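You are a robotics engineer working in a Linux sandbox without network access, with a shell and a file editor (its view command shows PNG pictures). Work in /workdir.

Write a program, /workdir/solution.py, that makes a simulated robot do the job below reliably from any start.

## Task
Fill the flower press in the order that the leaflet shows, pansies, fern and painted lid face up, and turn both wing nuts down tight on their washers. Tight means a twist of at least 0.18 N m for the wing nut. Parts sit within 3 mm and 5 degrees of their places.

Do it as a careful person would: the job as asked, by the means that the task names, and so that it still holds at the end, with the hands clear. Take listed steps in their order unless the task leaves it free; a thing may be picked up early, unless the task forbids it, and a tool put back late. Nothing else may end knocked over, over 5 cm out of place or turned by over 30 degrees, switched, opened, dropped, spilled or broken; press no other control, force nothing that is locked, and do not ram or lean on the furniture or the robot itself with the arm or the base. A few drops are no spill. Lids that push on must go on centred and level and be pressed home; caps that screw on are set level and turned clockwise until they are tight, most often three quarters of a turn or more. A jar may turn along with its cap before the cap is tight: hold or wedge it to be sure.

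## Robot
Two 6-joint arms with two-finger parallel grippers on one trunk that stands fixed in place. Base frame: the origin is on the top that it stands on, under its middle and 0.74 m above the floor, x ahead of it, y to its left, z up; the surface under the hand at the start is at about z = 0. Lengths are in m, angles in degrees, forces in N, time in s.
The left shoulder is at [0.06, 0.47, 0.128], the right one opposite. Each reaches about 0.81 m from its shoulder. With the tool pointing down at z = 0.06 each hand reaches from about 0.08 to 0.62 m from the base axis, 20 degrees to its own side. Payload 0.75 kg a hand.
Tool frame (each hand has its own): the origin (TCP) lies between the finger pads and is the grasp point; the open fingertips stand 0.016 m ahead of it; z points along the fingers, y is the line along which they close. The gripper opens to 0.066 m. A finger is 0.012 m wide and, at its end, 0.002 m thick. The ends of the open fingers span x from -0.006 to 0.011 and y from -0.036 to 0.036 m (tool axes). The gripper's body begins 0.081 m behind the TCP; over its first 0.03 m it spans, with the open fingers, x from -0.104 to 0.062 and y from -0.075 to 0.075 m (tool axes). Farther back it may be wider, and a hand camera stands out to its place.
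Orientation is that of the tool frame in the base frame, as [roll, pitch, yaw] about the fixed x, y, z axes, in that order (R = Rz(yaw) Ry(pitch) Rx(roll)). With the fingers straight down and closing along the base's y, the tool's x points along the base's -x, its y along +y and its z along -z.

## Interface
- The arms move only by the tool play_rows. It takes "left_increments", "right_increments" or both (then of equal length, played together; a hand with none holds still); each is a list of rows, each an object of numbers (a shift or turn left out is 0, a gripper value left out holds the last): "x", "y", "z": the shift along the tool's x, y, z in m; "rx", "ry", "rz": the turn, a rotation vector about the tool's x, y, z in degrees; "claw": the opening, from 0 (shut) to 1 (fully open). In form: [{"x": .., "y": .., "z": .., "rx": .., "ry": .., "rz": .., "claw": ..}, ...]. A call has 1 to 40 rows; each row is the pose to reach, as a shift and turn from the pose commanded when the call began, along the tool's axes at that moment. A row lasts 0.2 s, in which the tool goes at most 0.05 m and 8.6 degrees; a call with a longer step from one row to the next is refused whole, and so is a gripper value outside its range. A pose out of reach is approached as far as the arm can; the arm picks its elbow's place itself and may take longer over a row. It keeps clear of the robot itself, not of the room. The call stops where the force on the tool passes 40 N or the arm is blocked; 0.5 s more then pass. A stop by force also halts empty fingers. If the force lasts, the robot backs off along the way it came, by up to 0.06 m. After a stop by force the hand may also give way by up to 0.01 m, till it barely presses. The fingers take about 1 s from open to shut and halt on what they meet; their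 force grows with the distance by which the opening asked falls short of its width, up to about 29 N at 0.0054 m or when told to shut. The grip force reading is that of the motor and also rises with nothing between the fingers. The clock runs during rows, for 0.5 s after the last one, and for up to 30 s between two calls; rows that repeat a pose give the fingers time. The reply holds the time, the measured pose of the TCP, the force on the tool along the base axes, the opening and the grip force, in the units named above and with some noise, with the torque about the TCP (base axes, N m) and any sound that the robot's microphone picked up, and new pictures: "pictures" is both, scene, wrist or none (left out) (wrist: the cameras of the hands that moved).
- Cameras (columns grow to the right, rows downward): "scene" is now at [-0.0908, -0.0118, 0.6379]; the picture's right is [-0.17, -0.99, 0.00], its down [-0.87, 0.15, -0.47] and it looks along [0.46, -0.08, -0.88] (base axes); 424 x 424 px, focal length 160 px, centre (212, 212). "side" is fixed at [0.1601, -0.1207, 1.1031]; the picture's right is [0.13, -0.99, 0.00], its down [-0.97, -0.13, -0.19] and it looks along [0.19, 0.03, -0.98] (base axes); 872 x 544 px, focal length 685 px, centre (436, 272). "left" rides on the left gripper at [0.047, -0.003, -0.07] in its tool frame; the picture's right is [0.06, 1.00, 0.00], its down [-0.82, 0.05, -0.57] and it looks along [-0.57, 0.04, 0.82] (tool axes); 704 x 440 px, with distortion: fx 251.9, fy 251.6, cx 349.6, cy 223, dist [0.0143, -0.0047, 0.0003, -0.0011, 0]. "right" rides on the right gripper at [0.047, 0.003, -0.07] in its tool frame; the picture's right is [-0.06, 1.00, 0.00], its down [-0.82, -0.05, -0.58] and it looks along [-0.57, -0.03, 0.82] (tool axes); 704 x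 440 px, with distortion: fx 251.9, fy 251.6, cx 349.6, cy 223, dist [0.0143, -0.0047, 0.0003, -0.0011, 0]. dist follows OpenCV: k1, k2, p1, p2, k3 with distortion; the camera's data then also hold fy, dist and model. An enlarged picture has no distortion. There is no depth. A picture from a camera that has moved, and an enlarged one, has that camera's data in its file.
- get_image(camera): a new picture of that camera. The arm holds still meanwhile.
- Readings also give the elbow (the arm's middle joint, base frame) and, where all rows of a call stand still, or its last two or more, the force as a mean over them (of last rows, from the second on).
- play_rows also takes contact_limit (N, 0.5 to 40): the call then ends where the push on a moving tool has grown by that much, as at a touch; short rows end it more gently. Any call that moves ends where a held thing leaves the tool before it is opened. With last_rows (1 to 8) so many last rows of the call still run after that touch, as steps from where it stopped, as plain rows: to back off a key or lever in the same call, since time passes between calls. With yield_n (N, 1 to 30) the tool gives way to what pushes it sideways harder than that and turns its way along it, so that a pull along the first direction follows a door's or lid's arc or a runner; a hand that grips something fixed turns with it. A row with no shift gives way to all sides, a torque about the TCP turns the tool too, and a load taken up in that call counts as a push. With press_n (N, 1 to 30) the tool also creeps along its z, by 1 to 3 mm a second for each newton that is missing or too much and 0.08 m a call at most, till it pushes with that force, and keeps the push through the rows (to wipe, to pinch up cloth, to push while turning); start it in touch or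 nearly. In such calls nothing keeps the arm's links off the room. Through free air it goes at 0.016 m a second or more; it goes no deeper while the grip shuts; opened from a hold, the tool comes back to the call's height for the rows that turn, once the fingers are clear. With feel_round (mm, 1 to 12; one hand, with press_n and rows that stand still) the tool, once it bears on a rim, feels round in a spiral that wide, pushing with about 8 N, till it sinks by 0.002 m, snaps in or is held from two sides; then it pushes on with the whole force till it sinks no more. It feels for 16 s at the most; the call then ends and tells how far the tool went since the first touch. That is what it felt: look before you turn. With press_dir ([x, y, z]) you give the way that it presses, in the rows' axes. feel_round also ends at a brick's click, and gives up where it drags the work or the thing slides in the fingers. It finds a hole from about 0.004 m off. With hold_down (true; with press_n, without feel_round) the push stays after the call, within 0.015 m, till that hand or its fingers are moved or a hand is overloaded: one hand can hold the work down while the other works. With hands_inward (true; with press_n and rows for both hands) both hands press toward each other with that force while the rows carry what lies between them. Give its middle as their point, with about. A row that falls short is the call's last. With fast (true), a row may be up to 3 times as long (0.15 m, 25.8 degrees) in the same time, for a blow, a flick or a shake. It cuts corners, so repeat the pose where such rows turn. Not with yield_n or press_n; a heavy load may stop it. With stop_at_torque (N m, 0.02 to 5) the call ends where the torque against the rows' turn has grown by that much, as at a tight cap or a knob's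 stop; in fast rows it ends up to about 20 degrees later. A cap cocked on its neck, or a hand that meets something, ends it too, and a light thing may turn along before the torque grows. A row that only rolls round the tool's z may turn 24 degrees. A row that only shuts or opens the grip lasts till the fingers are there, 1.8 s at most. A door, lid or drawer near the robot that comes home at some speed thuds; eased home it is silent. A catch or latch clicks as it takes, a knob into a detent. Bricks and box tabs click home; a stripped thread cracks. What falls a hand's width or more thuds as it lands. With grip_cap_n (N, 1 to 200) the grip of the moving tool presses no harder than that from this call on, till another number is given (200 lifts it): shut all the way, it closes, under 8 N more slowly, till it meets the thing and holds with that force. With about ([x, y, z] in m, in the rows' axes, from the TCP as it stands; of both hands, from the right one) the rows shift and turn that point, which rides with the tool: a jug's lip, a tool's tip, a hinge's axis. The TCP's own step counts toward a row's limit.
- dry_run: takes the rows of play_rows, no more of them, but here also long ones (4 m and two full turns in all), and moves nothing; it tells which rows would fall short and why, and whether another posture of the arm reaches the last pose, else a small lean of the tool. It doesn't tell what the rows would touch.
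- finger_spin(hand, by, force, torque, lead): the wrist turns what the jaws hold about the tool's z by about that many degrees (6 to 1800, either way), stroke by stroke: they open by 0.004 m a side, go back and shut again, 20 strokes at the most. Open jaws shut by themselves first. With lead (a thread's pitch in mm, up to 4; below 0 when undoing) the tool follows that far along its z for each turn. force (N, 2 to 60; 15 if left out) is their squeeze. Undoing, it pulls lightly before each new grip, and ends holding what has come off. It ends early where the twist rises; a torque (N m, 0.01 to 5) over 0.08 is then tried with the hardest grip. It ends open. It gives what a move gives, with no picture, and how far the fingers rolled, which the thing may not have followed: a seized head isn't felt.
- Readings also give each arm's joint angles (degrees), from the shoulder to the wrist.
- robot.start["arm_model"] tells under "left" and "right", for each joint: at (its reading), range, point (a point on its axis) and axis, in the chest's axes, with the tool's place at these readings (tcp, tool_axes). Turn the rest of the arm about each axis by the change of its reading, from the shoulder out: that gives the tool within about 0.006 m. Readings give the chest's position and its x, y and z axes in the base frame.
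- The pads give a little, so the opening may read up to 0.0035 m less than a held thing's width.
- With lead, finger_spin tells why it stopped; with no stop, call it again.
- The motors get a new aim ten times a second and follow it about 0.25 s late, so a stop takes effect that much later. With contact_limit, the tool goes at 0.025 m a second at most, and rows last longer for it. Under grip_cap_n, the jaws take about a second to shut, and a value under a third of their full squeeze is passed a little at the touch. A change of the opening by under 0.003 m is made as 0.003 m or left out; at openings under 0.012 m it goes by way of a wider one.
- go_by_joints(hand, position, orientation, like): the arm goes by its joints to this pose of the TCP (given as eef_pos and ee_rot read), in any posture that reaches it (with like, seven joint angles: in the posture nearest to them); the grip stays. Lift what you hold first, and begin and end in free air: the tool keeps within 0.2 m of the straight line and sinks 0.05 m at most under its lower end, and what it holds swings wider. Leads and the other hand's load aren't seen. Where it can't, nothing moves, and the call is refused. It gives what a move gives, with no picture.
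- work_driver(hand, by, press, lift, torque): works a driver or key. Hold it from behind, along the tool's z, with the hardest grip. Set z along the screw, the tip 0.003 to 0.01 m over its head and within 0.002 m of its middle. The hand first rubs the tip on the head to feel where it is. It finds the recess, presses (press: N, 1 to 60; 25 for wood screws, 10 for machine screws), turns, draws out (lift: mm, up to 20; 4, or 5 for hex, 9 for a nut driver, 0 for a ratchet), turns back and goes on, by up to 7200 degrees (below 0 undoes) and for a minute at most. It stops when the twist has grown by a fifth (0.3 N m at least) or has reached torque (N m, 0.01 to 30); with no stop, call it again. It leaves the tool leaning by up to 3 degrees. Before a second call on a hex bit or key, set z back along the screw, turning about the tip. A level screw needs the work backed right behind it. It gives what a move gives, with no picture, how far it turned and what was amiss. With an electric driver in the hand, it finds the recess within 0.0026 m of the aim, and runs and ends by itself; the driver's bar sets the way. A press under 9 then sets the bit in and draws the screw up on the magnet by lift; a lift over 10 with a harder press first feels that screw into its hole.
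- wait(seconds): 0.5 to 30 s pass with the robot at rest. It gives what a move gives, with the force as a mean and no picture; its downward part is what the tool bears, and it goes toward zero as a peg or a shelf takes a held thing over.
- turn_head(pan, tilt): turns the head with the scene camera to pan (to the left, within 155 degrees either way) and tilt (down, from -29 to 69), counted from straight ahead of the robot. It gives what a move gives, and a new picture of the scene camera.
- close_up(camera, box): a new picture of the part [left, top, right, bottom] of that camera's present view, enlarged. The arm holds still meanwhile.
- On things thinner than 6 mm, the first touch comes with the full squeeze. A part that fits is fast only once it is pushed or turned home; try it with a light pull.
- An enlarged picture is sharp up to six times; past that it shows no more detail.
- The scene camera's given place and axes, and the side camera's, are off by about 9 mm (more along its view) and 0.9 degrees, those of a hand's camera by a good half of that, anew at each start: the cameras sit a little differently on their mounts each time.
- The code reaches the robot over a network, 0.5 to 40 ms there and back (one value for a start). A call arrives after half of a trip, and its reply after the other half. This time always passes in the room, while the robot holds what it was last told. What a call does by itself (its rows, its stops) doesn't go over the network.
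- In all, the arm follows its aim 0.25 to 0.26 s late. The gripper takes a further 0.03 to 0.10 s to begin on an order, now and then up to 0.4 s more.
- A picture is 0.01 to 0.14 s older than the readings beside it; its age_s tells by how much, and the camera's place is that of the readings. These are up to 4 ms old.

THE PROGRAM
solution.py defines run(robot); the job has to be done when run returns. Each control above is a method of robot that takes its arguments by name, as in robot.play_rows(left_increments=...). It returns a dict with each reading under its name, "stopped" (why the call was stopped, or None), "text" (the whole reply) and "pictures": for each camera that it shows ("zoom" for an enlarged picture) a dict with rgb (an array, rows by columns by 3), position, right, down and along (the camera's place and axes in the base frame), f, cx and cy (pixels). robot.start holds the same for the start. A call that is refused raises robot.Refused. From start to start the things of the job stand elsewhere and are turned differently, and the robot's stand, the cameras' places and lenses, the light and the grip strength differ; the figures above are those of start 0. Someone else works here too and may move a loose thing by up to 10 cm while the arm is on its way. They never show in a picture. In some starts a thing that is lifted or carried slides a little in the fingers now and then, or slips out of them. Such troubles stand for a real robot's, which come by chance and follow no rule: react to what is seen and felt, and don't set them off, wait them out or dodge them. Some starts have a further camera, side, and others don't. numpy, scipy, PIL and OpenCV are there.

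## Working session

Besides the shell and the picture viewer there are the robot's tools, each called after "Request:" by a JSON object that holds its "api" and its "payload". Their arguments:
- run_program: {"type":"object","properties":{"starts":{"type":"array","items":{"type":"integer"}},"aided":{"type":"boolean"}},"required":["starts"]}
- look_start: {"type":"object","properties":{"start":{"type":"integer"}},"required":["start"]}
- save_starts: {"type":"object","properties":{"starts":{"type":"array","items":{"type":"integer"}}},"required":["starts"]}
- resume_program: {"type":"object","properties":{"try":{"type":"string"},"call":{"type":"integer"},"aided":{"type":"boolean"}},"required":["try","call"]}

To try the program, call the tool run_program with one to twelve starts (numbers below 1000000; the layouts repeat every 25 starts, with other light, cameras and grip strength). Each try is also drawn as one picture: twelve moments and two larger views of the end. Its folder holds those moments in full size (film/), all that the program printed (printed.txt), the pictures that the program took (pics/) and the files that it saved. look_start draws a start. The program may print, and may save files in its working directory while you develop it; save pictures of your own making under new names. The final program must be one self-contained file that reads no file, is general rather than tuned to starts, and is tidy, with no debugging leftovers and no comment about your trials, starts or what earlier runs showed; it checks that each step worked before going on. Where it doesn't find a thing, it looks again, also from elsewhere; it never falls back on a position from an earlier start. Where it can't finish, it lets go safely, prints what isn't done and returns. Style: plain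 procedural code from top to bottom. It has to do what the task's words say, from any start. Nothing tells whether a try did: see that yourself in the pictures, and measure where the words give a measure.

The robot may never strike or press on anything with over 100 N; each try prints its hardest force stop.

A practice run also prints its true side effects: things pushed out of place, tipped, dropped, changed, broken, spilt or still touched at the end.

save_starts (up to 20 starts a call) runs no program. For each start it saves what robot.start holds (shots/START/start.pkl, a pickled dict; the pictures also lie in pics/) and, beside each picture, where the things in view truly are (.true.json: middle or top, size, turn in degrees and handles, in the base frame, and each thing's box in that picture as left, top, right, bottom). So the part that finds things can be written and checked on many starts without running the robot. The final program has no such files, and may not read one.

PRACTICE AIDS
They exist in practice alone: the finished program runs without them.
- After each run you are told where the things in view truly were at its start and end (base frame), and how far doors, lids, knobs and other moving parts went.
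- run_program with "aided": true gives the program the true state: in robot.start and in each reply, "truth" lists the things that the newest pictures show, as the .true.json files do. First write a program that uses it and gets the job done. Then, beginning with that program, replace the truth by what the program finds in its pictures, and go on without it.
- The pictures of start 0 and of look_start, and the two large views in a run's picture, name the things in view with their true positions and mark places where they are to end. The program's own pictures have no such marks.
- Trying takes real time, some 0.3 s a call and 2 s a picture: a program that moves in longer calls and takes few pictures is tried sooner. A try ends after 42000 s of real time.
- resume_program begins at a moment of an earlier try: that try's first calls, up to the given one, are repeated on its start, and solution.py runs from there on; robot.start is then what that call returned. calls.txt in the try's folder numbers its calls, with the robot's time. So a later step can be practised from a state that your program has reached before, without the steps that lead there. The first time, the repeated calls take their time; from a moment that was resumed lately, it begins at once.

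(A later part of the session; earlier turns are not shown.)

```bash
cd /workdir; cat src/p1_core.py
```

```text
"""Fill the flower press in the leaflet's order and turn both wing nuts tight.

Everything is measured in the frame of the project board (x away from the robot, y to the left, z up).
The grid printed on the board tells where a hand camera truly is, and that keeps each arm calibrated.
"""
import cv2
import numpy as np
from scipy import ndimage
from scipy.optimize import least_squares
from scipy.spatial.transform import Rotation

RAD = np.pi / 180
UP = np.array([0.0, 0.0, 1.0])

# The board: height of its top, half size, and the spacing and origin of its grid.
MAT = 0.013
BOARD = np.array([0.19, 0.44])
GRID = 0.0254
GRID_ORIGIN = np.array([-0.160, 0.420])

# The hand: full opening, and the corners of the open fingertips in the tool frame.
OPENING = 0.066
TIP = 0.016
TIP_CORNERS = np.array([[0.0082, -0.033, TIP], [-0.0018, -0.033, TIP], [0.0082, 0.033, TIP], [-0.0018, 0.033, TIP]])

# How far each joint rests behind its command after moving down or up its range; learnt further at work.
FRICTION_LAG = np.array([[-0.12, -2.2, -0.7, -0.1, -0.17, -0.12], [0.12, -0.15, 0.0, 0.1, 0.17, 0.12]]) * RAD
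LAG_RANGE = np.array([0.3, 1.0, 0.7, 0.35, 0.45, 0.4]) * RAD
SHOULDER, ELBOW = np.eye(6)[1:3]

# Spread of an arm's unknown errors: joint zeros, wrist sag, place of its foot, place and turn of its camera.
ERROR_SPREAD = np.r_[0.03, 0.01, 0.01, 0.04, 0.04, 0.04, 0.01, 0.01, 0.02, 0.02, 0.002, [0.006] * 3, [0.008] * 3]


class Setback(Exception):
    """A step did not work out; the message says what was seen or felt."""


# ---------------------------------------------------------------- geometry

def rot_y(a):
    return np.array([[np.cos(a), 0, np.sin(a)], [0, 1, 0], [-np.sin(a), 0, np.cos(a)]])


def rot_z(a):
    return np.array([[np.cos(a), -np.sin(a), 0], [np.sin(a), np.cos(a), 0], [0, 0, 1]])


def turn(vector):
    return cv2.Rodrigues(np.array(vector, float))[0]


def turn_vector(R):
    return Rotation.from_matrix(R).as_rotvec()


def wrap(value, period=2 * np.pi):
    return (value + period / 2) % period - period / 2


def norm(v):
    return np.linalg.norm(v, axis=-1)


def heading(v):
    return np.arctan2(v[1], v[0])


def tilt_of(R):
    return np.arccos(np.clip(R[2, 2], -1, 1))


def tool_down(yaw, lean=0.0):
    """Tool axes with the camera looking toward yaw and the fingers leaning that way by lean."""
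    return rot_z(yaw) @ rot_y(np.pi - lean)


def jacobian(function, x, step=1e-5):
    y = function(x)
    return y, np.column_stack([(function(x + step * e) - y) / step for e in np.eye(len(x))])


# ---------------------------------------------------------------- arm model

def make_arm(start, name):
    model = start["arm_model"][name]
    used = [0, 1, 3, 4, 5, 6]
    shoulder, elbow, wrist = (np.array(model["point"][j]) for j in (1, 3, 5))
    upper = elbow - shoulder
    side = np.sign(shoulder[1])
    outward = rot_z(-side * model["at"][0] * RAD)[:, 0]
    arm = dict(name=name, side=side, shoulder=shoulder + start["chest position"],
               lengths=(norm(upper), norm(wrist - elbow), norm(model["tcp"] - wrist)),
               crook=np.arctan2(upper @ outward, upper[2]) - model["at"][1] * RAD,
               limits=np.array(model["range"])[used] * RAD, lag=FRICTION_LAG.copy(),
               errors=np.zeros(len(ERROR_SPREAD)), spread=np.diag(ERROR_SPREAD ** 2), held=None, calibrated=False)
    p, R = read_pose(start, name)
    view = make_view(start["pictures"][name])
    arm["mount"] = (R.T @ (view["p"] - p), R.T @ view["R"])
    arm["q"] = inverse(arm, p, R)
    arm["aim"] = arm["q"].copy()
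    return arm


def read_pose(reply, name):
    R = Rotation.from_euler("xyz", reply[name + "_ee_rot"], degrees=True).as_matrix()
    return np.array(reply[name + "_eef_pos"], float), R


def forward(arm, q):
    """The pose that the robot reads for joint angles q, in its own frame."""
    upper, fore, hand = arm["lengths"]
    forearm = rot_z(q[0]) @ rot_y(q[1] + q[2])
    R = forearm @ rot_z(q[3]) @ rot_y(q[4]) @ rot_z(q[5])
    elbow = arm["shoulder"] + upper * (rot_z(q[0]) @ rot_y(q[1] + arm["crook"]))[:, 2]
    return elbow + fore * forearm[:, 2] + hand * R[:, 2], R


def inverse(arm, p, R):
    upper, fore, hand = arm["lengths"]
    d = p - hand * R[:, 2] - arm["shoulder"]
    bend = np.arccos(np.clip((d @ d - upper ** 2 - fore ** 2) / (2 * upper * fore), -1, 1))
    lift = np.arctan2(norm(d[:2]), d[2]) - np.arctan2(fore * np.sin(bend), upper + fore * np.cos(bend))
    W = (rot_z(heading(d)) @ rot_y(lift + bend)).T @ R
    return np.array([heading(d), lift - arm["crook"], bend + arm["crook"],
                     heading(W[:, 2]), tilt_of(W), np.arctan2(W[2, 1], -W[2, 0])])


def joint_errors(q, errors):
    forearm = rot_y(q[1] + q[2]) @ rot_z(q[3])
    moment = np.cross((forearm @ rot_y(q[4]))[:, 2], -UP)
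    return errors[:6] + [0, 0, 0, errors[6] * moment @ forearm[:, 2], errors[7] * moment @ forearm[:, 1], 0]


def hand_pose(w, arm, q=None, errors=None):
    """Where the tool truly is, on the board."""
    q = arm["q"] if q is None else q
    errors = arm["errors"] if errors is None else errors
    p, R = forward(arm, q + joint_errors(q, errors))
    origin, axes = w["board"]
    return axes.T @ (p + errors[8:11] - origin), axes.T @ R


def camera_mount(arm, errors):
    return arm["mount"][0] + errors[11:14], turn(errors[14:17]) @ arm["mount"][1]


def camera_pose(w, arm, q, errors):
    p, R = hand_pose(w, arm, q, errors)
    place, axes = camera_mount(arm, errors)
    return p + R @ place, R @ axes


def joints_for(w, arm, p, R):
    """The joint readings at which the tool truly has this pose on the board."""
    origin, axes = w["board"]
    q = inverse(arm, origin + axes @ p - arm["errors"][8:11], axes @ R)
    return q - joint_errors(q, arm["errors"])


def ease(w, arm, p, R):
    """The angle that is left to the nearest joint limit, stretched elbow or straight wrist."""
    q = joints_for(w, arm, p, R)
    room = np.minimum(q - arm["limits"][:, 0], arm["limits"][:, 1] - q).min() - 4 * RAD
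    return min(room, q[2] - arm["crook"] - 16 * RAD, q[4] - 15 * RAD)


def learn(arm, misfit, noise):
    """One Kalman step on the arm's errors, for a misfit that should be zero."""
    y, J = jacobian(misfit, arm["errors"])
    gain = arm["spread"] @ J.T @ np.linalg.inv(J @ arm["spread"] @ J.T + noise)
    arm["errors"] = arm["errors"] - gain @ y
    arm["spread"] = arm["spread"] - gain @ J @ arm["spread"]


# ---------------------------------------------------------------- moving

def take_readings(w, reply):
    for arm in w["arms"]:
        arm["q"] = inverse(arm, *read_pose(reply, arm["name"]))
        arm["joints"] = reply[arm["name"] + "_joint angles"]
        arm["gap"] = reply[arm["name"] + "_finger_gap"]
        arm["torque"] = np.array(reply[arm["name"] + "_ft_torque"])
    return reply


def play(w, arm, poses, claws=None, **options):
    """Send the tool through poses given in the robot's frame."""
    p0, R0 = forward(arm, arm["aim"])
    rows = []
    for i, (p, R) in enumerate(poses):
        values = np.r_[R0.T @ (p - p0), turn_vector(R0.T @ R) / RAD]
        rows.append(dict(zip(("x", "y", "z", "rx", "ry", "rz"), np.round(values, 6).tolist())))
        if claws is not None:
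            rows[-1]["claw"] = float(np.clip(claws[i] / OPENING, 0, 1))
    reply = take_readings(w, w["robot"].play_rows(**{arm["name"] + "_increments": rows}, **options))
    arm["aim"] = arm["q"].copy() if reply["stopped"] else inverse(arm, *poses[-1])
    return reply


def line(arm, start, end, speed):
    """Poses along the straight line between two sets of joint angles, easing in and out."""
    (p0, R0), (p1, _) = forward(arm, start), forward(arm, end)
    parts = [R0] + [forward(arm, start + (end - start) * s)[1] for s in (0.25, 0.5, 0.75, 1)]
    angle = 4 * max(norm(turn_vector(a.T @ b)) for a, b in zip(parts, parts[1:]))
    count = int(np.ceil(1.4 * max(norm(p1 - p0) / (0.2 * speed), angle / (8 * RAD), 0.1)))
    t = np.arange(1, count + 1) / count
    return [(p0 + (p1 - p0) * s, forward(arm, start + (end - start) * s)[1]) for s in t - 0.4 * np.sin(2 * np.pi * t) / (2 * np.pi)]


def drive(w, arm, poses):
    """Play any number of poses, and watch for stops and for the loss of what is held."""
    while poses:
        turned = np.cumsum([0] + [norm(turn_vector(a[1].T @ b[1])) for a, b in zip(poses, poses[1:40])])
        count = np.searchsorted(turned, 150 * RAD)
        reply, poses = play(w, arm, poses[:count]), poses[count:]
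        if reply["stopped"]:
            raise Setback(f"the {arm['name']} arm was stopped: {reply['stopped']}")
        if arm["held"] and arm["gap"] < arm["held"]["gap"] - 0.004:
            raise Setback(f"the {arm['held']['kind']} is no longer between the fingers")


def eased(arm, q, aim):
    """The command aim, but with shoulder and elbow amid their friction at the angles q, where they do not creep."""
    return np.where(SHOULDER + ELBOW, q + arm["lag"].mean(0), aim)


def step_joints(w, arm, goal, speed=0.15, rest=4, free=True):
    """Take up each joint's friction lag, then go straight to goal. In free air, ease off there and learn the lag."""
    need = goal - arm["q"]
    moving = abs(need) > 0.06 * RAD
    way = ((need > 0).astype(int), np.arange(6))
    idle = eased(arm, arm["q"], arm["aim"])
    taut, aim = (np.where(moving, q + arm["lag"][way], idle) for q in (arm["q"], goal))
    poses = line(arm, arm["aim"], taut, 0.23) + line(arm, taut, aim, speed) + [forward(arm, aim)] * rest
    drive(w, arm, poses + [forward(arm, eased(arm, goal, aim))] * (free and rest > 0))
    if free and rest > 0:
        seen = np.clip(aim - arm["q"], FRICTION_LAG[way] - LAG_RANGE, FRICTION_LAG[way] + LAG_RANGE)
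        arm["lag"][way] += moving * 0.4 * (seen - arm["lag"][way])


def reach(w, arm, p, R):
    if ease(w, arm, p, R) < -8 * RAD:
        raise Setback(f"the {arm['name']} arm does not reach {np.round(p, 3)}")
    return joints_for(w, arm, p, R)


def move(w, arm, p, R, speed=0.15, free=True):
    step_joints(w, arm, reach(w, arm, p, R), speed, free=free)


def dipped(w, arm, q, height):
    """The joint angles q, with the shoulder alone turned until the grasp point is at that height."""
    for _ in range(3):
        q = q + SHOULDER * (hand_pose(w, arm, q)[0][2] - height) / norm((forward(arm, q)[0] - arm["shoulder"])[:2])
    return q


def settle(w, arm, p, R, above, within, lever=0.03, slant=1.5 * RAD, tries=14):
    """Come to rest above a pose, so that a dip of the shoulder takes points within lever of the fingertips that close to theirs.

    Small misses are corrected by the wrist alone, which may slant the tool so much. Gives whether it got close enough.
    """
    def misses(q):
        now, axes = hand_pose(w, arm, dipped(w, arm, q, p[2]))
        return np.r_[(now + TIP * axes[:, 2] - p - TIP * R[:, 2])[:2], turn_vector(axes @ R.T)]

    hover = dipped(w, arm, reach(w, arm, p, R), p[2] + above)
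    for count in range(tries + 1):
        miss, J = jacobian(misses, arm["q"])
        level = -0.002 < hand_pose(w, arm)[0][2] - p[2] - above < 0.003
        if level and norm(miss[2:4]) < slant and np.hypot(norm(miss[:2]), lever * miss[4]) < within * (1 + count / 14):
            #D if within < 0.001: say('settled', count, miss[:2] * 1000, miss[2:] / RAD)
            return True
        goal = arm["q"] - np.r_[0, 0, 0, np.linalg.lstsq(J[[0, 1, 4], 3:], miss[[0, 1, 4]], rcond=None)[0]]
        if norm(miss[:2]) > 0.01 or norm(misses(goal)[2:4]) > 0.7 * slant:
            goal = hover
        if count < tries:
            step_joints(w, arm, goal if level else dipped(w, arm, goal, p[2] + above), 0.1)
    #D say('unsettled', miss[:2] * 1000, miss[2:] / RAD)
    return False


def dip(w, arm, height):
    """Go down a short way by the shoulder alone; the other joints rest, and so the line-up is kept."""
    step_joints(w, arm, dipped(w, arm, arm["q"], height), 0.04, free=False)
    if 0.0012 < hand_pose(w, arm)[0][2] - height < 0.0045:
        drive(w, arm, [forward(arm, arm["aim"] + dipped(w, arm, arm["q"], height) - arm["q"])] * 4)


def roll(w, arm, by, step=22.5 * RAD, **options):
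    """Turn the tool about its own axis, clockwise from above if by is positive. Gives why it was stopped, if it was."""
    angles = np.linspace(0, by / RAD, int(np.ceil(abs(by) / step)) + 1)[1:]
    rows = [dict(rz=float(angle)) for angle in np.r_[angles, angles[-1]]]
    reply = take_readings(w, w["robot"].play_rows(**{arm["name"] + "_increments": rows}, **options))
    arm["aim"] = arm["q"].copy() if reply["stopped"] else arm["aim"] + by * np.eye(6)[5]
    return reply["stopped"]


def set_fingers(w, arm, gap, force=200, bearing_down=False):
    here = forward(arm, arm["aim"] if bearing_down else eased(arm, arm["q"], arm["aim"]))
    play(w, arm, [here] * 3, [gap] * 3, grip_cap_n=force)


def fix_command(w, arm):
    """Rows count from the commanded pose, which is not read out: in free air, set it to a known one."""
    p, R = forward(arm, arm["aim"])
    angles = Rotation.from_matrix(R).as_euler("xyz", degrees=True)
    try:
        take_readings(w, w["robot"].go_by_joints(hand=arm["name"], position=p.tolist(), orientation=angles.tolist(), like=arm["joints"]))
    except w["robot"].Refused:
        pass


def park(w, arm):
    """Raise the arm out of the head camera's view, above its own end of the board."""
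    p, R = forward(arm, arm["aim"])
    spot = arm["shoulder"] + [0.18, 0, 0.2]
    if norm(p - spot) > 0.03:
        if p[2] < 0.14:
            rise(w, arm, 0.15)
        drive(w, arm, line(arm, arm["aim"], inverse(arm, spot, tool_down(0)), 0.22))
        fix_command(w, arm)


def rise(w, arm, height):
    """Go up to a height, drawing in toward the shoulder where the arm is too short."""
    p, R = hand_pose(w, arm)
    if p[2] < height - 0.004:
        goal = np.r_[p[:2], height]
        inward = w["board"][1].T @ -rot_z(arm["q"][0])[:, 0]
        while joints_for(w, arm, goal, R)[2] < arm["crook"] + 14 * RAD:
            goal = goal + 0.002 * inward
        step_joints(w, arm, joints_for(w, arm, goal, R), 0.1, rest=0)


# ---------------------------------------------------------------- cameras

def make_view(picture):
    focal = np.array([picture["f"], picture.get("fy", picture["f"])], float)
    centre = np.array([picture["cx"], picture["cy"]], float)
    rgb = np.ascontiguousarray(picture["rgb"], np.uint8)
    if "dist" in picture:
        K = np.array([[focal[0], 0, centre[0]], [0, focal[1], centre[1]], [0, 0, 1]])
        maps = cv2.initUndistortRectifyMap(K, np.array(picture["dist"], float), None, K, rgb.shape[1::-1], cv2.CV_32FC1)
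        rgb = cv2.remap(rgb, *maps, cv2.INTER_CUBIC, borderMode=cv2.BORDER_REPLICATE)
    axes = Rotation.from_matrix(np.column_stack([picture["right"], picture["down"], picture["along"]])).as_matrix()
    return dict(rgb=rgb, focal=focal, centre=centre, p=np.array(picture["position"], float), R=axes)


def project(view, points):
    d = (points - view["p"]) @ view["R"]
    return d[..., :2] / np.maximum(d[..., 2:], 1e-3) * view["focal"] + view["centre"]


def sight_lines(view, pixels):
    d = (pixels - view["centre"]) / view["focal"]
    return np.concatenate([d, np.ones_like(d[..., :1])], -1) @ view["R"].T


def on_level(view, pixels, z):
    d = sight_lines(view, pixels)
    return view["p"] + d * (z - view["p"][2]) / d[..., 2:]


def tones(rgb, blur=1.0):
    """Blueness, greenness and lightness of each pixel, as logarithms."""
    log = np.log(cv2.GaussianBlur(rgb.astype(np.float32), (0, 0), blur) + 4)
    return log[..., 2] - log[..., 0], log[..., 1] - (log[..., 0] + log[..., 2]) / 2, log.mean(-1)


def mat_pixels(rgb):
    blue, green, light = tones(rgb)
    rough = (blue > 0.15) & (blue < 0.9) & (abs(green) < 0.12) & (light > 4.0)
    if rough.sum() < 500:
        return rough & False
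    b, g, l = (np.median(t[rough]) for t in (blue, green, light))
    return (abs(blue - b) < 0.4 * b + 0.02) & (abs(green - g) < 0.05) & (light > l - 0.55) & (light < l + 0.45)


def shrink(mask, by):
    return cv2.erode(mask.astype(np.uint8), np.ones((2 * by + 1,) * 2, np.uint8), borderValue=0) > 0


def grow(mask, by):
    return cv2.dilate(mask.astype(np.uint8), cv2.getStructuringElement(cv2.MORPH_ELLIPSE, (2 * by + 1,) * 2)) > 0


def biggest_outline(mask):
    outlines = cv2.findContours(mask.astype(np.uint8), cv2.RETR_EXTERNAL, cv2.CHAIN_APPROX_NONE)[0]
    if not outlines:
        raise Setback("the picture does not show what was looked for")
    return max(outlines, key=cv2.contourArea)[:, 0]


def grid_points(view):
    """Points on the board's thin light lines, with the direction across each line."""
    mat = shrink(mat_pixels(view["rgb"]), 4)
    if mat.sum() < 500:
        return np.zeros((0, 2)), np.zeros((0, 2))
    gy, gx = np.gradient(cv2.GaussianBlur(view["rgb"].astype(np.float32).mean(-1), (0, 0), 1.3))
    (gxy, gxx), gyy = np.gradient(gx), np.gradient(gy, axis=0)
    weight = (np.maximum(np.hypot((gxx - gyy) / 2, gxy) - (gxx + gyy) / 2, 0) * mat) ** 2
    angle = np.arctan2(cv2.GaussianBlur(-2 * gxy * weight, (0, 0), 3), cv2.GaussianBlur((gyy - gxx) * weight, (0, 0), 3)) / 2
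    nx, ny = np.cos(angle), np.sin(angle)
    crest = -(gxx * nx * nx + 2 * gxy * nx * ny + gyy * ny * ny)
    offset = (gx * nx + gy * ny) / np.maximum(crest, 1e-6)
    found = mat & (abs(offset) < 0.6) & (crest > max(3 * np.median(abs(gxx + gyy)[mat]), 0.15))
    across = np.stack([nx[found], ny[found]], -1)
    pixels = np.argwhere(found)[:, ::-1] + across * offset[found][:, None]
    d = sight_lines(view, pixels)
    steep = d[:, 2] < -0.4 * norm(d)
    return pixels[steep], across[steep]


def grid_coordinates(view, pixels, across):
    """For each line point: the board axis that it marks, its place on it, metres a pixel, and if it lines up."""
    d, R = sight_lines(view, pixels), view["R"]
    slope = (MAT - view["p"][2]) * (R[:2, :2] - d[:, :2, None] / d[:, 2, None, None] * R[2, :2])
    slope = slope / d[:, 2, None, None] / view["focal"][0]
    match = abs(np.einsum("nij,nj->ni", slope, across)) / norm(slope)
    pick = (np.arange(len(d)), match.argmax(1))
    return pick[1], on_level(view, pixels, MAT)[pick], norm(slope)[pick], match[pick] > 0.96


def level_by_lines(view, pixels, across, spread):
    """The camera's axes from the directions of the longer pieces of line."""
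    axis, _, _, good = grid_coordinates(view, pixels, across)
    normals, along, weights = [], [], []
    for a in (0, 1):
        some = pixels[good & (axis == a)]
        columns, rows = np.round(some).astype(int).T
        drawn = np.zeros(view["rgb"].shape[:2], bool)
        drawn[rows, columns] = True
        piece = ndimage.label(grow(drawn, 2))[0][rows, columns]
        for k in np.flatnonzero(np.bincount(piece, minlength=1) >= 14):
            points = some[piece == k]
            _, size, ways = np.linalg.svd(points - points.mean(0), full_matrices=False)
            if size[1] < 0.5 * np.sqrt(len(points)):
                normal = np.cross(*sight_lines(view, points.mean(0) + np.outer([0, 1], ways[0])))
                normals.append(normal / norm(normal))
                along.append(np.eye(3)[1 - a])
                weights.append(1 / ((0.6 / size[0]) ** 2 + 0.004 ** 2))
    change = np.zeros(3)
    for scale in (0.1, 0.06, 0.04, 0.03, 0.02, 0.015, 0.01) if len(normals) > 3 else ():
        turned = np.array(normals) @ turn(change).T
        miss, J = (turned * along).sum(1), np.cross(turned, along)
        weight = np.array(weights) / (1 + (miss / scale) ** 2) ** 2
        change -= np.linalg.solve(J.T * weight @ J + np.eye(3) / spread ** 2, J.T @ (miss * weight) + change / spread ** 2)
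    return turn(change) @ view["R"]


def place_by_grid(view, rough):
    """The view with its camera's true pose and that pose's covariance, or None where too little grid shows."""
    pixels, across = grid_points(view)
    if len(pixels) < 200:
        return None
    fit = dict(view)
    if rough:
        fit["R"] = level_by_lines(view, pixels, across, 0.04)
        axis, place, size, good = grid_coordinates(fit, pixels, across)
        height = view["p"][2] - MAT
        heights = height + np.arange(-0.02, 0.02, 0.0005)
        beats = np.exp(2j * np.pi * np.outer(heights / height, place - view["p"][axis]) / GRID) * good / (1 + (size / 0.0008) ** 2)
        sums = np.array([beats[:, axis == a].sum(1) for a in (0, 1)])
        best = abs(sums).sum(0).argmax()
        shift = wrap(GRID_ORIGIN - np.angle(sums[:, best]) * GRID / (2 * np.pi) - view["p"][:2], GRID)
        fit["p"] = np.r_[view["p"][:2] + shift, MAT + heights[best]]
    pull = np.diag([1 / 0.001 ** 2] * 3 + [1 / 0.005 ** 2] * 3) * (0.01 if rough else 2)
    for scale in (6, 4, 3, 2, 1.5, 1, 1, 1):
        axis, place, size, good = grid_coordinates(fit, pixels, across)
        d = sight_lines(fit, pixels)
        blur = np.hypot(size, 0.0004)
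        miss = wrap(place - GRID_ORIGIN[axis], GRID) / blur
        slide = np.eye(3)[axis] - np.outer(d[np.arange(len(d)), axis] / d[:, 2], UP)
        J = np.c_[slide, np.cross(d, slide) * (MAT - fit["p"][2]) / d[:, 2:]] / blur[:, None]
        good &= size < GRID / 8
        weight = good / (1 + (miss / scale) ** 2) ** 2
        info = J.T * weight @ J + pull
        moved = np.r_[fit["p"] - view["p"], turn_vector(fit["R"] @ view["R"].T)]
        change = -np.linalg.solve(info, J.T @ (miss * weight) + pull @ moved)
        fit["p"], fit["R"] = fit["p"] + change[:3], turn(change[3:]) @ fit["R"]
    on_line = good & (abs(miss) < 1)
    if on_line.sum() < max(150, 0.85 * good.sum()):
        return None
    return dict(fit, spread=10 * np.linalg.inv(info))


def learn_from_view(w, arm, q, view):
    def misfit(errors):
        p, R = camera_pose(w, arm, q, errors)
        return np.r_[p - view["p"], turn_vector(R @ view["R"].T)]

    arm["spread"][:6, :6] += np.diag([0.0003] * 3 + [0.001] * 3) ** 2
    learn(arm, misfit, view["spread"] + np.diag([0.0001] * 3 + [0.0007] * 3) ** 2)


def hand_picture(w, arm):
    view = make_view(w["robot"].get_image(camera=arm["name"])["pictures"][arm["name"]])
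    view["p"], view["R"] = camera_pose(w, arm, arm["q"], arm["errors"])
    return view


def look(w, arm):
    """A picture from the hand, with the camera's pose on the board."""
    take_readings(w, w["robot"].wait(seconds=0.5))
    view = hand_picture(w, arm)
    placed = place_by_grid(view, False) or place_by_grid(view, True)
    if placed and norm(placed["p"] - view["p"]) < 0.008:
        learn_from_view(w, arm, arm["q"], placed)
        view["p"], view["R"] = camera_pose(w, arm, arm["q"], arm["errors"])
    return view


def calibrate_hand(w, arm):
    """Learn the arm's errors from its fingertips and from the grid, as seen in several postures."""
    side, shots = arm["side"], []
    arm.update(errors=np.zeros(len(ERROR_SPREAD)), spread=np.diag(ERROR_SPREAD ** 2))
    for x, y, z, yaw, lean in ((-0.17, 0.30, 0.19, 0, 0), (-0.09, 0.27, 0.15, 100, 0), (-0.10, 0.20, 0.15, 30, 25),
                               (-0.14, 0.24, 0.15, 170, 0), (-0.10, 0.20, 0.15, -20, 0)):
        move(w, arm, np.array([x, side * y, z]), tool_down(-side * yaw * RAD, lean * RAD), speed=0.2)
        take_readings(w, w["robot"].wait(seconds=0.5))
        shots.append((arm["q"], hand_picture(w, arm)))

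    # The fingers are what stays dark in all of the pictures.
    grey = np.sort([view["rgb"].max(-1) for _, view in shots], axis=0)[-2].astype(np.float32)
    grey = cv2.resize(cv2.GaussianBlur(grey, (0, 0), 0.5), None, fx=4, fy=4, interpolation=cv2.INTER_CUBIC)
    middle, low = 4 * (shots[0][1]["centre"] + [0, 60]).astype(int)
    dark = grey < (np.median(grey[:low // 2]) + np.percentile(grey[low:], 25)) / 2
    corners = []
    for inward, left in ((1, 0), (-1, middle)):
        outline = (biggest_outline(dark[:low, left:left + middle]) + [left, 0] + 0.5) / 4 - 0.5
        corners += [outline[(outline @ way).argmax()] for way in ([inward * 0.85, -0.55], [inward, 0.12])]

    def corner_misfit(errors):
        place, axes = camera_mount(arm, errors)
        return (project(dict(shots[0][1], p=place, R=axes), TIP_CORNERS) - corners).ravel()

    for blur in (6, 1):
        learn(arm, corner_misfit, blur ** 2 * np.diag([0.5, 1, 0.5, 2.5] * 2) ** 2)

    # The board's corner in the first picture tells which line of the grid is which.
    used = 0
    for q, view in shots:
        view["p"], view["R"] = camera_pose(w, arm, q, arm["errors"])
        placed = place_by_grid(view, True)
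        if placed and not used:
            rim = on_level(placed, biggest_outline(shrink(grow(shrink(mat_pixels(view["rgb"]), 2), 4), 1)), MAT)
            corner = np.array([np.percentile(rim[:, 0], 1), side * np.percentile(side * rim[:, 1], 99)])
            placed["p"][:2] += GRID * np.round((BOARD * [-1, side] - corner) / GRID)
        if placed:
            learn_from_view(w, arm, q, dict(placed, spread=placed["spread"] * 100))
            learn_from_view(w, arm, q, placed)
            used += 1
        elif not used:
            break
    if used < 3:
        raise Setback(f"the {arm['name']} hand's camera does not show the board's grid")
    arm["calibrated"] = True


def head_picture(w, corners):
    """An enlarged picture from the head that takes in these points of the board."""
    pixels = project(w["head"], corners)
    middle, half = (pixels.min(0) + pixels.max(0)) / 2, np.ptp(pixels, axis=0).max() / 2 + 2
    size = np.array(w["head"]["rgb"].shape[1::-1])
    half = min(half, size.min() / 2)
    middle = np.clip(middle, half, size - half)
    reply = w["robot"].close_up(camera="scene", box=np.round(np.r_[middle - half, middle + half]).astype(int).tolist())
    return dict(make_view(reply["pictures"]["zoom"]), p=w["head"]["p"], R=w["head"]["R"])


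def find_board(w):
    """Find the board by its outline, and from then on place the head camera relative to it."""
    w["head"] = make_view(take_readings(w, w["robot"].turn_head(pan=-8, tilt=55))["pictures"]["scene"])
    rim = on_level(w["head"], biggest_outline(grow(shrink(mat_pixels(w["head"]["rgb"]), 1), 3)), MAT)
    middle = (rim.min(0) + rim.max(0)) / 2
    view = head_picture(w, middle + np.array([[x, y, 0] for x in (-0.24, 0.26) for y in (-0.52, 0.52)]))
    mat = mat_pixels(view["rgb"])
    near = abs(on_level(view, np.indices(mat.shape)[::-1].transpose(1, 2, 0), MAT) - middle)[..., :2] < BOARD + 0.07
    whole = np.zeros(mat.shape, np.uint8)
    cv2.fillPoly(whole, [biggest_outline(grow(shrink(mat & near.all(-1), 1), 8))], 1)
    cv2.fillPoly(whole, [cv2.convexHull(np.argwhere(grow(shrink(mat, 1), 2) & (whole > 0))[:, ::-1])], 2)
    outline = biggest_outline(whole == 2).astype(float)
    (x, y), _, angle = cv2.minAreaRect(on_level(view, outline, MAT)[:, :2].astype(np.float32))
    origin, axes = np.array([x, y, 0]), rot_z(wrap(angle, 90) * RAD)

    def placed(change):
        return dict(view, p=axes.T @ (view["p"] - origin) + change[:3], R=turn(change[3:]) @ axes.T @ view["R"])

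    def misfit(change):
        beyond = (abs(on_level(placed(change), outline, MAT)[:, :2]) - BOARD).max(1)
        return np.r_[beyond / 0.002, change / 0.02]

    fit = least_squares(misfit, np.zeros(6), loss="cauchy", x_scale=0.01)
    if np.mean(abs(fit.fun) < 2) < 0.7:
        raise Setback("the head camera does not show the project board")
    w["board"] = (origin, axes)
    w["head"].update(p=placed(fit.x)["p"], R=placed(fit.x)["R"])
```

```bash
cd /workdir; cat src/p2_vision.py
```

```text
# ---------------------------------------------------------------- the parts

def block(x, y, z):
    return np.array([[a, b, c] for a in x for b in y for c in z], float)


def disc(radius, z, x=0.0, count=24):
    angles = np.arange(count) * 2 * np.pi / count
    return np.array([[x + radius * np.cos(a), radius * np.sin(a), c] for a in angles for c in z])


def plate(thickness, *colours):
    rims = [disc(0.004, [thickness], x) for x in (-STUD, STUD)]
    return dict(solids=[block(np.linspace(-0.095, 0.095, 11), (-0.027, 0.027), (0, thickness))], rims=rims, width=0.054,
                height=thickness, colours=colours, cell=0.002, rests=[(0, rot_z(a * RAD)) for a in range(0, 180, 4)])


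# Each part has its origin in the middle of its underside. A rest is a height and turn at which it is looked for.
RISER = 0.021
STUD, STUD_TOP = 0.08, 0.074
HUB = 0.0069
WING = np.array([[6.8, 3.2], [14, 6.2], [17.6, 15.1], [14.8, 19.8], [10.3, 18.8], [5.3, 10.2]]) / 1000
WING_TIPS = np.array([[0, -WING[2, 0], WING[2, 1]], [0, WING[2, 0], WING[2, 1]]])
NUT_RESTS = ([(0, rot_z(a * RAD)) for a in range(0, 180, 15)]
             + [(z, rot_z(a * RAD) @ rot_y(pitch * RAD) @ rot_z(roll * RAD)) for a in range(0, 360, 15)
                for z, pitch, roll in ((HUB, 90, -16), (HUB, 90, 0), (HUB, 90, 16), (0.0102, 115, 0))])
PARTS = {
    "base": dict(plate(0.0165, "wood"), rims=[]),
    "card": plate(0.004, "wood"),
    "felt": plate(0.004, "red"),
    "pansies": plate(0.004, "pale", "purple"),
    "fern": plate(0.004, "pale", "leaf"),
    "lid": plate(0.012, "teal", "petal"),
    "washer": dict(solids=[disc(0.012, [0.003])], rims=[disc(0.0038, [0.003])], width=0.024, height=0.003, colours=("steel",),
                   cell=0.001, rests=[(0, np.eye(3))]),
    "nut": dict(solids=[disc(HUB, (0, 0.0096))] + [np.array([[x, s * r, z] for r, z in WING for x in (-0.0015, 0.0015)]) for s in (-1, 1)],
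                rims=[], width=2 * WING[2, 0], height=WING[:, 1].max(), colours=("brass",), cell=0.001, rests=NUT_RESTS),
    "studs": dict(solids=[np.r_[disc(0.003, np.linspace(0.054, STUD_TOP - 0.0015, 3), x), disc(0.0019, [STUD_TOP], x)] for x in (-STUD, STUD)],
                  rims=[], colours=("steel",), open_below=0.056),
}
PRINTS = dict(pansies="purple", fern="leaf", lid="petal")

# The layers in the leaflet's order, and the press as one body at each stage of its filling.
LEAFLET = ["card", "pansies", "felt", "card", "fern", "felt", "card", "lid"]
STAGES = ["base"] + [f"press filled to layer {n + 1}" for n in range(len(LEAFLET))]
for below, stage, layer in zip(STAGES, STAGES[1:], LEAFLET):
    PARTS[stage] = dict(plate(PARTS[below]["height"] + PARTS[layer]["height"], *{*PARTS[below]["colours"], *PARTS[layer]["colours"]}), rims=[])
FILLED = STAGES[-1]


def is_plate(kind):
    return kind not in ("washer", "nut")


def placed_solids(kind, p, R):
    return [p + solid @ R.T for solid in PARTS[kind]["solids"]]


def finger_solids(gap):
    return [np.r_[block((-0.002, 0.0082), side * (gap / 2 + np.array([0, 0.002])), [TIP]),
                  block((-0.026, 0.032), side * (gap / 2 + np.array([0, 0.009])), [-0.045]),
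                  block((-0.02, 0.02), [side * (gap / 2 + 0.024)], (-0.045, -0.065))] for side in (-1, 1)]


# ---------------------------------------------------------------- finding and measuring parts

def ramp(value, low, high):
    return np.clip((value - low) / (high - low), 0, 1)


def study(view, camera):
    """Add to a view how well each pixel fits each colour, judged against the board as this camera shows it."""
    mat = shrink(mat_pixels(view["rgb"]), 2)
    blue, green, light = tones(view["rgb"], 0.7)
    if mat.mean() > 0.08 or "mat" not in camera:
        camera["mat"] = [np.median(t[mat]) for t in (blue, green, light)]
    blue, green, light = (t - m for t, m in zip((blue, green, light), camera["mat"]))
    warm, cool, lit = ramp(blue, -0.5, -0.68), ramp(blue, -0.3, -0.1), ramp(light, -1.2, -0.8)
    grey = ramp(blue, -0.12, -0.26) * ramp(blue, -0.72, -0.58) * ramp(abs(green), 0.16, 0.09)
    view["colours"] = dict(
        mat=ramp(np.hypot(blue, 2 * green), 0.34, 0.18), wood=warm * ramp(abs(green - 0.05), 0.18, 0.11) * lit,
        brass=ramp(blue, -0.35, -0.55) * ramp(green, 0.03, 0.11) * ramp(green, 0.36, 0.28), red=warm * ramp(green, -0.1, -0.2),
        teal=cool * ramp(green, 0.12, 0.24), purple=cool * ramp(green, -0.08, -0.18), leaf=ramp(blue, -0.28, -0.42) * ramp(green, 0.16, 0.26),
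        pale=ramp(blue, -0.12, -0.24) * ramp(blue, -0.78, -0.66) * ramp(light, 0.28, 0.44),
        petal=ramp(green, 0.14, 0.06) * ramp(light, 0.2, 0.4), steel=grey * ramp(light, -0.8, -0.5))
    view["light"] = light
    beyond = abs(on_level(view, np.indices(mat.shape)[::-1].transpose(1, 2, 0), MAT)[..., :2]) > BOARD - 0.003
    view["table"] = beyond.any(-1) & (view["colours"]["wood"] > 0.3)
    view["smooth"] = cv2.GaussianBlur(view["rgb"].astype(np.float32), (0, 0), 0.6)
    view["seen"] = shrink(np.ones(mat.shape, bool), 3)
    return view


def hull(view, solid):
    """The corners of a convex solid that make its outline in a view, in order, and their pixels."""
    solid = solid[(solid - view["p"]) @ view["R"][:, 2] > 0.008]
    pixels = project(view, solid)
    order = cv2.convexHull(pixels.astype(np.float32), returnPoints=False)[:, 0] if len(solid) > 2 else []
    return solid[order], pixels[order]


def silhouette(view, solids):
    mask = np.zeros(view["rgb"].shape[:2], np.uint8)
    for solid in solids:
        pixels = hull(view, solid)[1]
        if len(pixels):
            cv2.fillConvexPoly(mask, np.round(pixels * 8).astype(np.int32), 1, shift=3)
    return mask > 0


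def without(view, solids):
    return dict(view, seen=view["seen"] & ~grow(silhouette(view, solids), 3))


def sample(image, pixels):
    pixels = pixels.astype(np.float32)
    return cv2.remap(image.astype(np.float32, copy=False), pixels[..., 0], pixels[..., 1], cv2.INTER_LINEAR)


def likeness(view, kind):
    return np.max([view["colours"][colour] for colour in PARTS[kind]["colours"]], axis=0)


def level_grid(centre, half, cell, z):
    x, y = (c + cell * np.arange(-round(h / cell), round(h / cell) + 1) for c, h in zip(centre, half))
    return np.stack(np.broadcast_arrays(x[None], y[:, None], z), -1)


def search(view, kind, centre, half, least):
    """Rough poses, with their scores, at which a part lying at centre's height and within half of it matches the view."""
    part = PARTS[kind]
    cell, level = part["cell"], centre[2] + (0.008 if kind == "nut" else part["height"])
    pad = int(max(norm(solid).max() for solid in part["solids"]) * 1.15 / cell) + 5
    grid = level_grid(centre[:2], np.array([half, half]) + pad * cell, cell, level)
    pixels = project(view, grid)
    seen = sample(view["seen"] & ~(view["table"] & ("wood" in part["colours"])), pixels)
    match = seen * (2 * sample(likeness(view, kind), pixels) - 1)
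    if (match > 0).sum() < 60:
        return []
    ray = np.r_[centre[:2], level] - view["p"]
    found = []
    for lift, R in part["rests"]:
        z, inside = centre[2] + lift, np.zeros((2 * pad + 1,) * 2, np.uint8)
        for k, solid in enumerate(part["solids"] + part["rims"]):
            solid = solid @ R.T + z * UP
            flat = (solid[:, :2] - np.outer(solid[:, 2] - level, ray[:2] / ray[2])) / cell + pad
            cv2.fillConvexPoly(inside, cv2.convexHull(np.round(flat * 8).astype(np.int32)), int(k < len(part["solids"])), shift=3)
        ring = grow(inside, 3) & (inside == 0)
        pattern = (inside / inside.sum() - ring / ring.sum()).astype(np.float32)
        score = cv2.matchTemplate(match, pattern, cv2.TM_CCORR) / np.maximum(cv2.matchTemplate(seen, abs(pattern), cv2.TM_CCORR), 1.3)
        peaks = (score > least) & (score == cv2.dilate(score, np.ones((9, 9), np.uint8)))
        found += [(score[i, j], np.r_[grid[i + pad, j + pad, :2], z], R) for i, j in np.argwhere(peaks)]
    return sorted(found, key=lambda f: -f[0])


def outline(view, kind, p, R):
    """Points along the part's visible outline, and the way out of the part in the picture."""
    part = PARTS[kind]
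    loops = [hull(view, solid) for solid in placed_solids(kind, p, R)]
    count = len(loops)
    loops += [hull(view, p + rim @ R.T) for rim in part["rims"]]
    points, ways = [np.zeros((0, 3))], [np.zeros((0, 2))]
    for k, (corners, pixels) in enumerate(loops):
        if len(corners) < 3:
            continue
        sides = np.roll(pixels, -1, 0) - pixels
        ends = np.r_[0, np.cumsum(np.minimum(norm(sides), 900))]
        marks = np.arange(0.5, ends[-1], 4 if count == 1 and k == 0 and ends[-1] > 400 else 1.2)
        i = np.searchsorted(ends, marks) - 1
        some = corners[i] + (np.roll(corners, -1, 0) - corners)[i] * ((marks - ends[i]) / np.diff(ends)[i])[:, None]
        way = sides[i][:, ::-1] * [1, -1] / norm(sides[i])[:, None] * (1 if k < count else -1)
        keep = (some - p) @ R[:, 2] > part.get("open_below", -1)
        for _, other in loops[:k] + loops[k + 1:count] if k < count else ():
            if len(other) > 2:
                outward = (np.roll(other, -1, 0) - other)[:, ::-1] * [1, -1]
                keep &= (((project(view, some) + 1.5 * way)[:, None] - other) * outward).sum(-1).max(1) > 0
        points.append(some[keep])
        ways.append(way[keep])
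    points, ways = np.concatenate(points), np.concatenate(ways)
    shown = sample(view["seen"], project(view, points)[None])[0] > 0.9 if len(points) else []
    return points[shown], ways[shown]


def edges(view, like, pixels, ways, span):
    """How far along each way the part's edge lies, and how clear that edge is."""
    steps = np.arange(-span - 3, span + 3.1, 0.5)
    lines = pixels[:, None] + steps[:, None] * ways[:, None]
    colour, like, seen = sample(view["smooth"], lines), sample(like, lines), sample(view["seen"], lines)
    slope = norm(np.gradient(colour, 0.5, axis=1)) / (colour.mean(-1).mean(1, keepdims=True) + 20)
    slope = ndimage.gaussian_filter1d(slope, 1, axis=1)
    like = ndimage.uniform_filter1d(like, 4, axis=1)
    before, after, middle = like[:, 2:-10], like[:, 10:-2], slope[:, 6:-6]
    crest = (middle >= slope[:, 5:-7]) & (middle > slope[:, 7:-5]) & (seen[:, 6:-6] > 0.9)
    clear = crest * np.sqrt(middle) * ramp(middle, 0.015, 0.04) * (0.1 + before) * (0.3 + np.maximum(before - after, 0))
    rows, best = np.arange(len(lines)), (clear * np.exp(-0.7 * (steps[6:-6] / span) ** 2)).argmax(1)
    a, b, c = (slope[rows, best + 6 + k] for k in (-1, 0, 1))
    offset = steps[best + 6] + 0.5 * np.clip((c - a) / (2 * np.maximum(2 * b - a - c, 1e-9)), -0.5, 0.5)
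    return offset, np.minimum(clear[rows, best] / 0.2, 1)


def freedom(x=0.0, z=0.0, tilt=0.0, yaw=0.0):
    """The ways in which a pose may be off, as columns: shift, and turn about the part's origin."""
    return np.diag([x, x, z, tilt * RAD, tilt * RAD, yaw * RAD])


def fit_outline(view, kind, p, R, free, slack):
    """Fit a pose that is within about slack of the part to its edges. Gives the pose and the share of edge found."""
    like, amounts, start = likeness(view, kind), np.zeros(free.shape[1]), (p, R)
    widest = float(np.clip(slack * view["focal"][0] / norm(p - view["p"]), 3, 24))
    share = 0.0
    for span in np.round(np.r_[np.geomspace(widest, 3, 5), 2.5, 2.5] * 2) / 2:
        points, ways = outline(view, kind, p, R)
        if len(points) < 20:
            return p, R, 0.0
        own, pixels = (points - p) @ R, project(view, points)
        offset, clear = edges(view, like, pixels, ways, span)
        for scale in span * np.array([0.8, 0.5, 0.3]):
            d = (p + own @ R.T - view["p"]) @ view["R"]
            pull = np.c_[ways, -(ways * d[:, :2]).sum(1) / d[:, 2]] @ view["R"].T * view["focal"][0] / d[:, 2:]
            J = np.c_[pull, np.cross(own @ R.T, pull)] @ free
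            miss = offset - ((project(view, p + own @ R.T) - pixels) * ways).sum(1)
            weight = clear / (1 + (miss / scale) ** 2) ** 2 / (6 * scale ** 2)
            amounts += np.linalg.solve(J.T * weight @ J + np.eye(len(amounts)), J.T @ (miss * weight) - amounts)
            change = free @ amounts
            p, R = start[0] + change[:3], turn(change[3:]) @ start[1]
        share = np.mean((abs(miss) < 1.3) * ramp(clear, 0.1, 0.4))
    return p, R, share


def overlap(view, kind, p, R):
    """How well the part's colour fills its outline and ends there: 1 at best."""
    inside = silhouette(view, placed_solids(kind, p, R))
    ring = grow(inside, int(np.clip(0.003 * view["focal"][0] / norm(p - view["p"]), 2, 8))) & ~inside & view["seen"]
    ring &= ~(view["table"] & ("wood" in PARTS[kind]["colours"]))
    inside &= view["seen"]
    if min(inside.sum(), ring.sum()) < 30:
        return 0.0
    like = likeness(view, kind)
    return like[inside].mean() - like[ring].mean()


def mean_in(view, image, solids):
    inside = silhouette(view, solids) & view["seen"]
    return image[inside].mean() if inside.sum() > 3 else np.nan


def shows_hole(view, kind, p, R, x):
    """Whether the part's colour gives way at one of its holes; None where that is out of sight."""
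    z = [PARTS[kind]["height"]]
    hole, face = (project(view, p + disc(radius, z, x) @ R.T)[None] for radius in (0.0015, 0.008))
    if sample(view["seen"], hole).min() < 0.9:
        return None
    change = [np.median(sample(image, face)) - np.percentile(sample(image, hole), 25) for image in (view["light"], likeness(view, kind))]
    return bool(max(change) > 0.25)


def shows_studs(view, kind, p, R):
    heights = (PARTS[kind]["height"] + 0.002, max(MAT + STUD_TOP - p[2] - 0.006, 0.018))
    shafts = [mean_in(view, view["colours"]["steel"], [p + disc(0.002, heights, x) @ R.T]) for x in (-STUD, STUD)]
    return any(share > 0.4 for share in shafts) and not any(share < 0.2 for share in shafts)


def is_genuine(view, kind, p, R):
    """Tell a part from other things of its colour and size: by its print, its studs or its holes."""
    part = PARTS[kind]
    if not is_plate(kind):
        return kind == "nut" or shows_hole(view, kind, p, R, 0) is not False
    middle = [p + block((-0.05, 0.05), (-0.015, 0.015), [part["height"]]) @ R.T]
    if kind in PRINTS and not mean_in(view, view["colours"][PRINTS[kind]], middle) > 0.12:
        return False
    if kind in ("card", "felt") and mean_in(view, view["colours"]["pale"], middle) > 0.3:
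        return False
    if kind in STAGES:
        return kind == FILLED or shows_studs(view, kind, p, R)
    return any(shows_hole(view, kind, p, R, x) for x in (-STUD, STUD))


def around(p, by):
    return [p + by * np.array(way) for way in ([0, 0, 0], [1, 0, 0], [-1, 0, 0], [0, 1, 0], [0, -1, 0])]


def measure(view, kind, centre, half):
    """The parts of a kind that a view shows within half of centre, each with its fitted pose and a score."""
    found, tried = [], []
    for _, p, R in search(view, kind, centre, half, 0.3):
        middle = p + R[:, 2] * PARTS[kind]["height"] / 2
        if sum(norm(middle - other) < PARTS[kind]["width"] / 2 for other in tried) >= (4 if kind == "nut" else 1):
            continue
        tried.append(middle)
        free = freedom(0.006, 0.006, 3, 6)
        if kind in STAGES:
            _, p, R = (search(view, kind, p, 0.02, 0.3) + [(0, p, R)])[0]
        if kind == "nut":
            free = np.c_[freedom(0.003, 0.0003, 1.5, 10), np.r_[0, 0, 0, 15 * RAD * R[:, 2]]]
        guesses = [p, p - 0.008 * R[:, 0], p + 0.008 * R[:, 0]] if is_plate(kind) else around(p, 0.0015)
        p, R, share = max((fit_outline(view, kind, guess, R, free, 3 * PARTS[kind]["cell"]) for guess in guesses), key=lambda fit: fit[2])
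        score = (overlap(view, kind, p, R) + share) / 2
        if score > 0.4 and is_genuine(view, kind, p, R):
            found.append(dict(kind=kind, p=p, R=R, score=score))
    return distinct(found)


def middle_of(thing):
    return thing["p"] + thing["R"][:, 2] * PARTS[thing["kind"]]["height"] / 2


def spine(thing):
    """Points along the middle of a part; all of it lies within about half its width of them."""
    reach = 0.07 * is_plate(thing["kind"])
    return middle_of(thing) + np.outer(np.linspace(-reach, reach, 15), thing["R"][:, 0])


def apart(a, b):
    return norm(spine(a)[:, None, :2] - spine(b)[:, :2]).min()


def distinct(things):
    kept = []
    for thing in sorted(things, key=lambda t: -t["score"]):
        if all(apart(thing, other) > PARTS[thing["kind"]]["width"] / 2 for other in kept):
            kept.append(thing)
    return kept


def scan(views, kind, level):
    """All parts of a kind that lie on the board at about that height, in the head's pictures of its two halves."""
    tiles = [(0, 0.22, 0.25)] if is_plate(kind) else [(x, y, 0.08) for x in (-0.15, 0, 0.15) for y in (0.075, 0.225, 0.375)]
    found = [thing for view, side in zip(views, (1, -1)) for x, y, half in tiles
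             for thing in measure(view, kind, np.array([x, side * y, level]), half)]
    return distinct([thing for thing in found if (abs(middle_of(thing)[:2]) < BOARD + 0.03 * (thing["score"] > 0.7)).all()])
```

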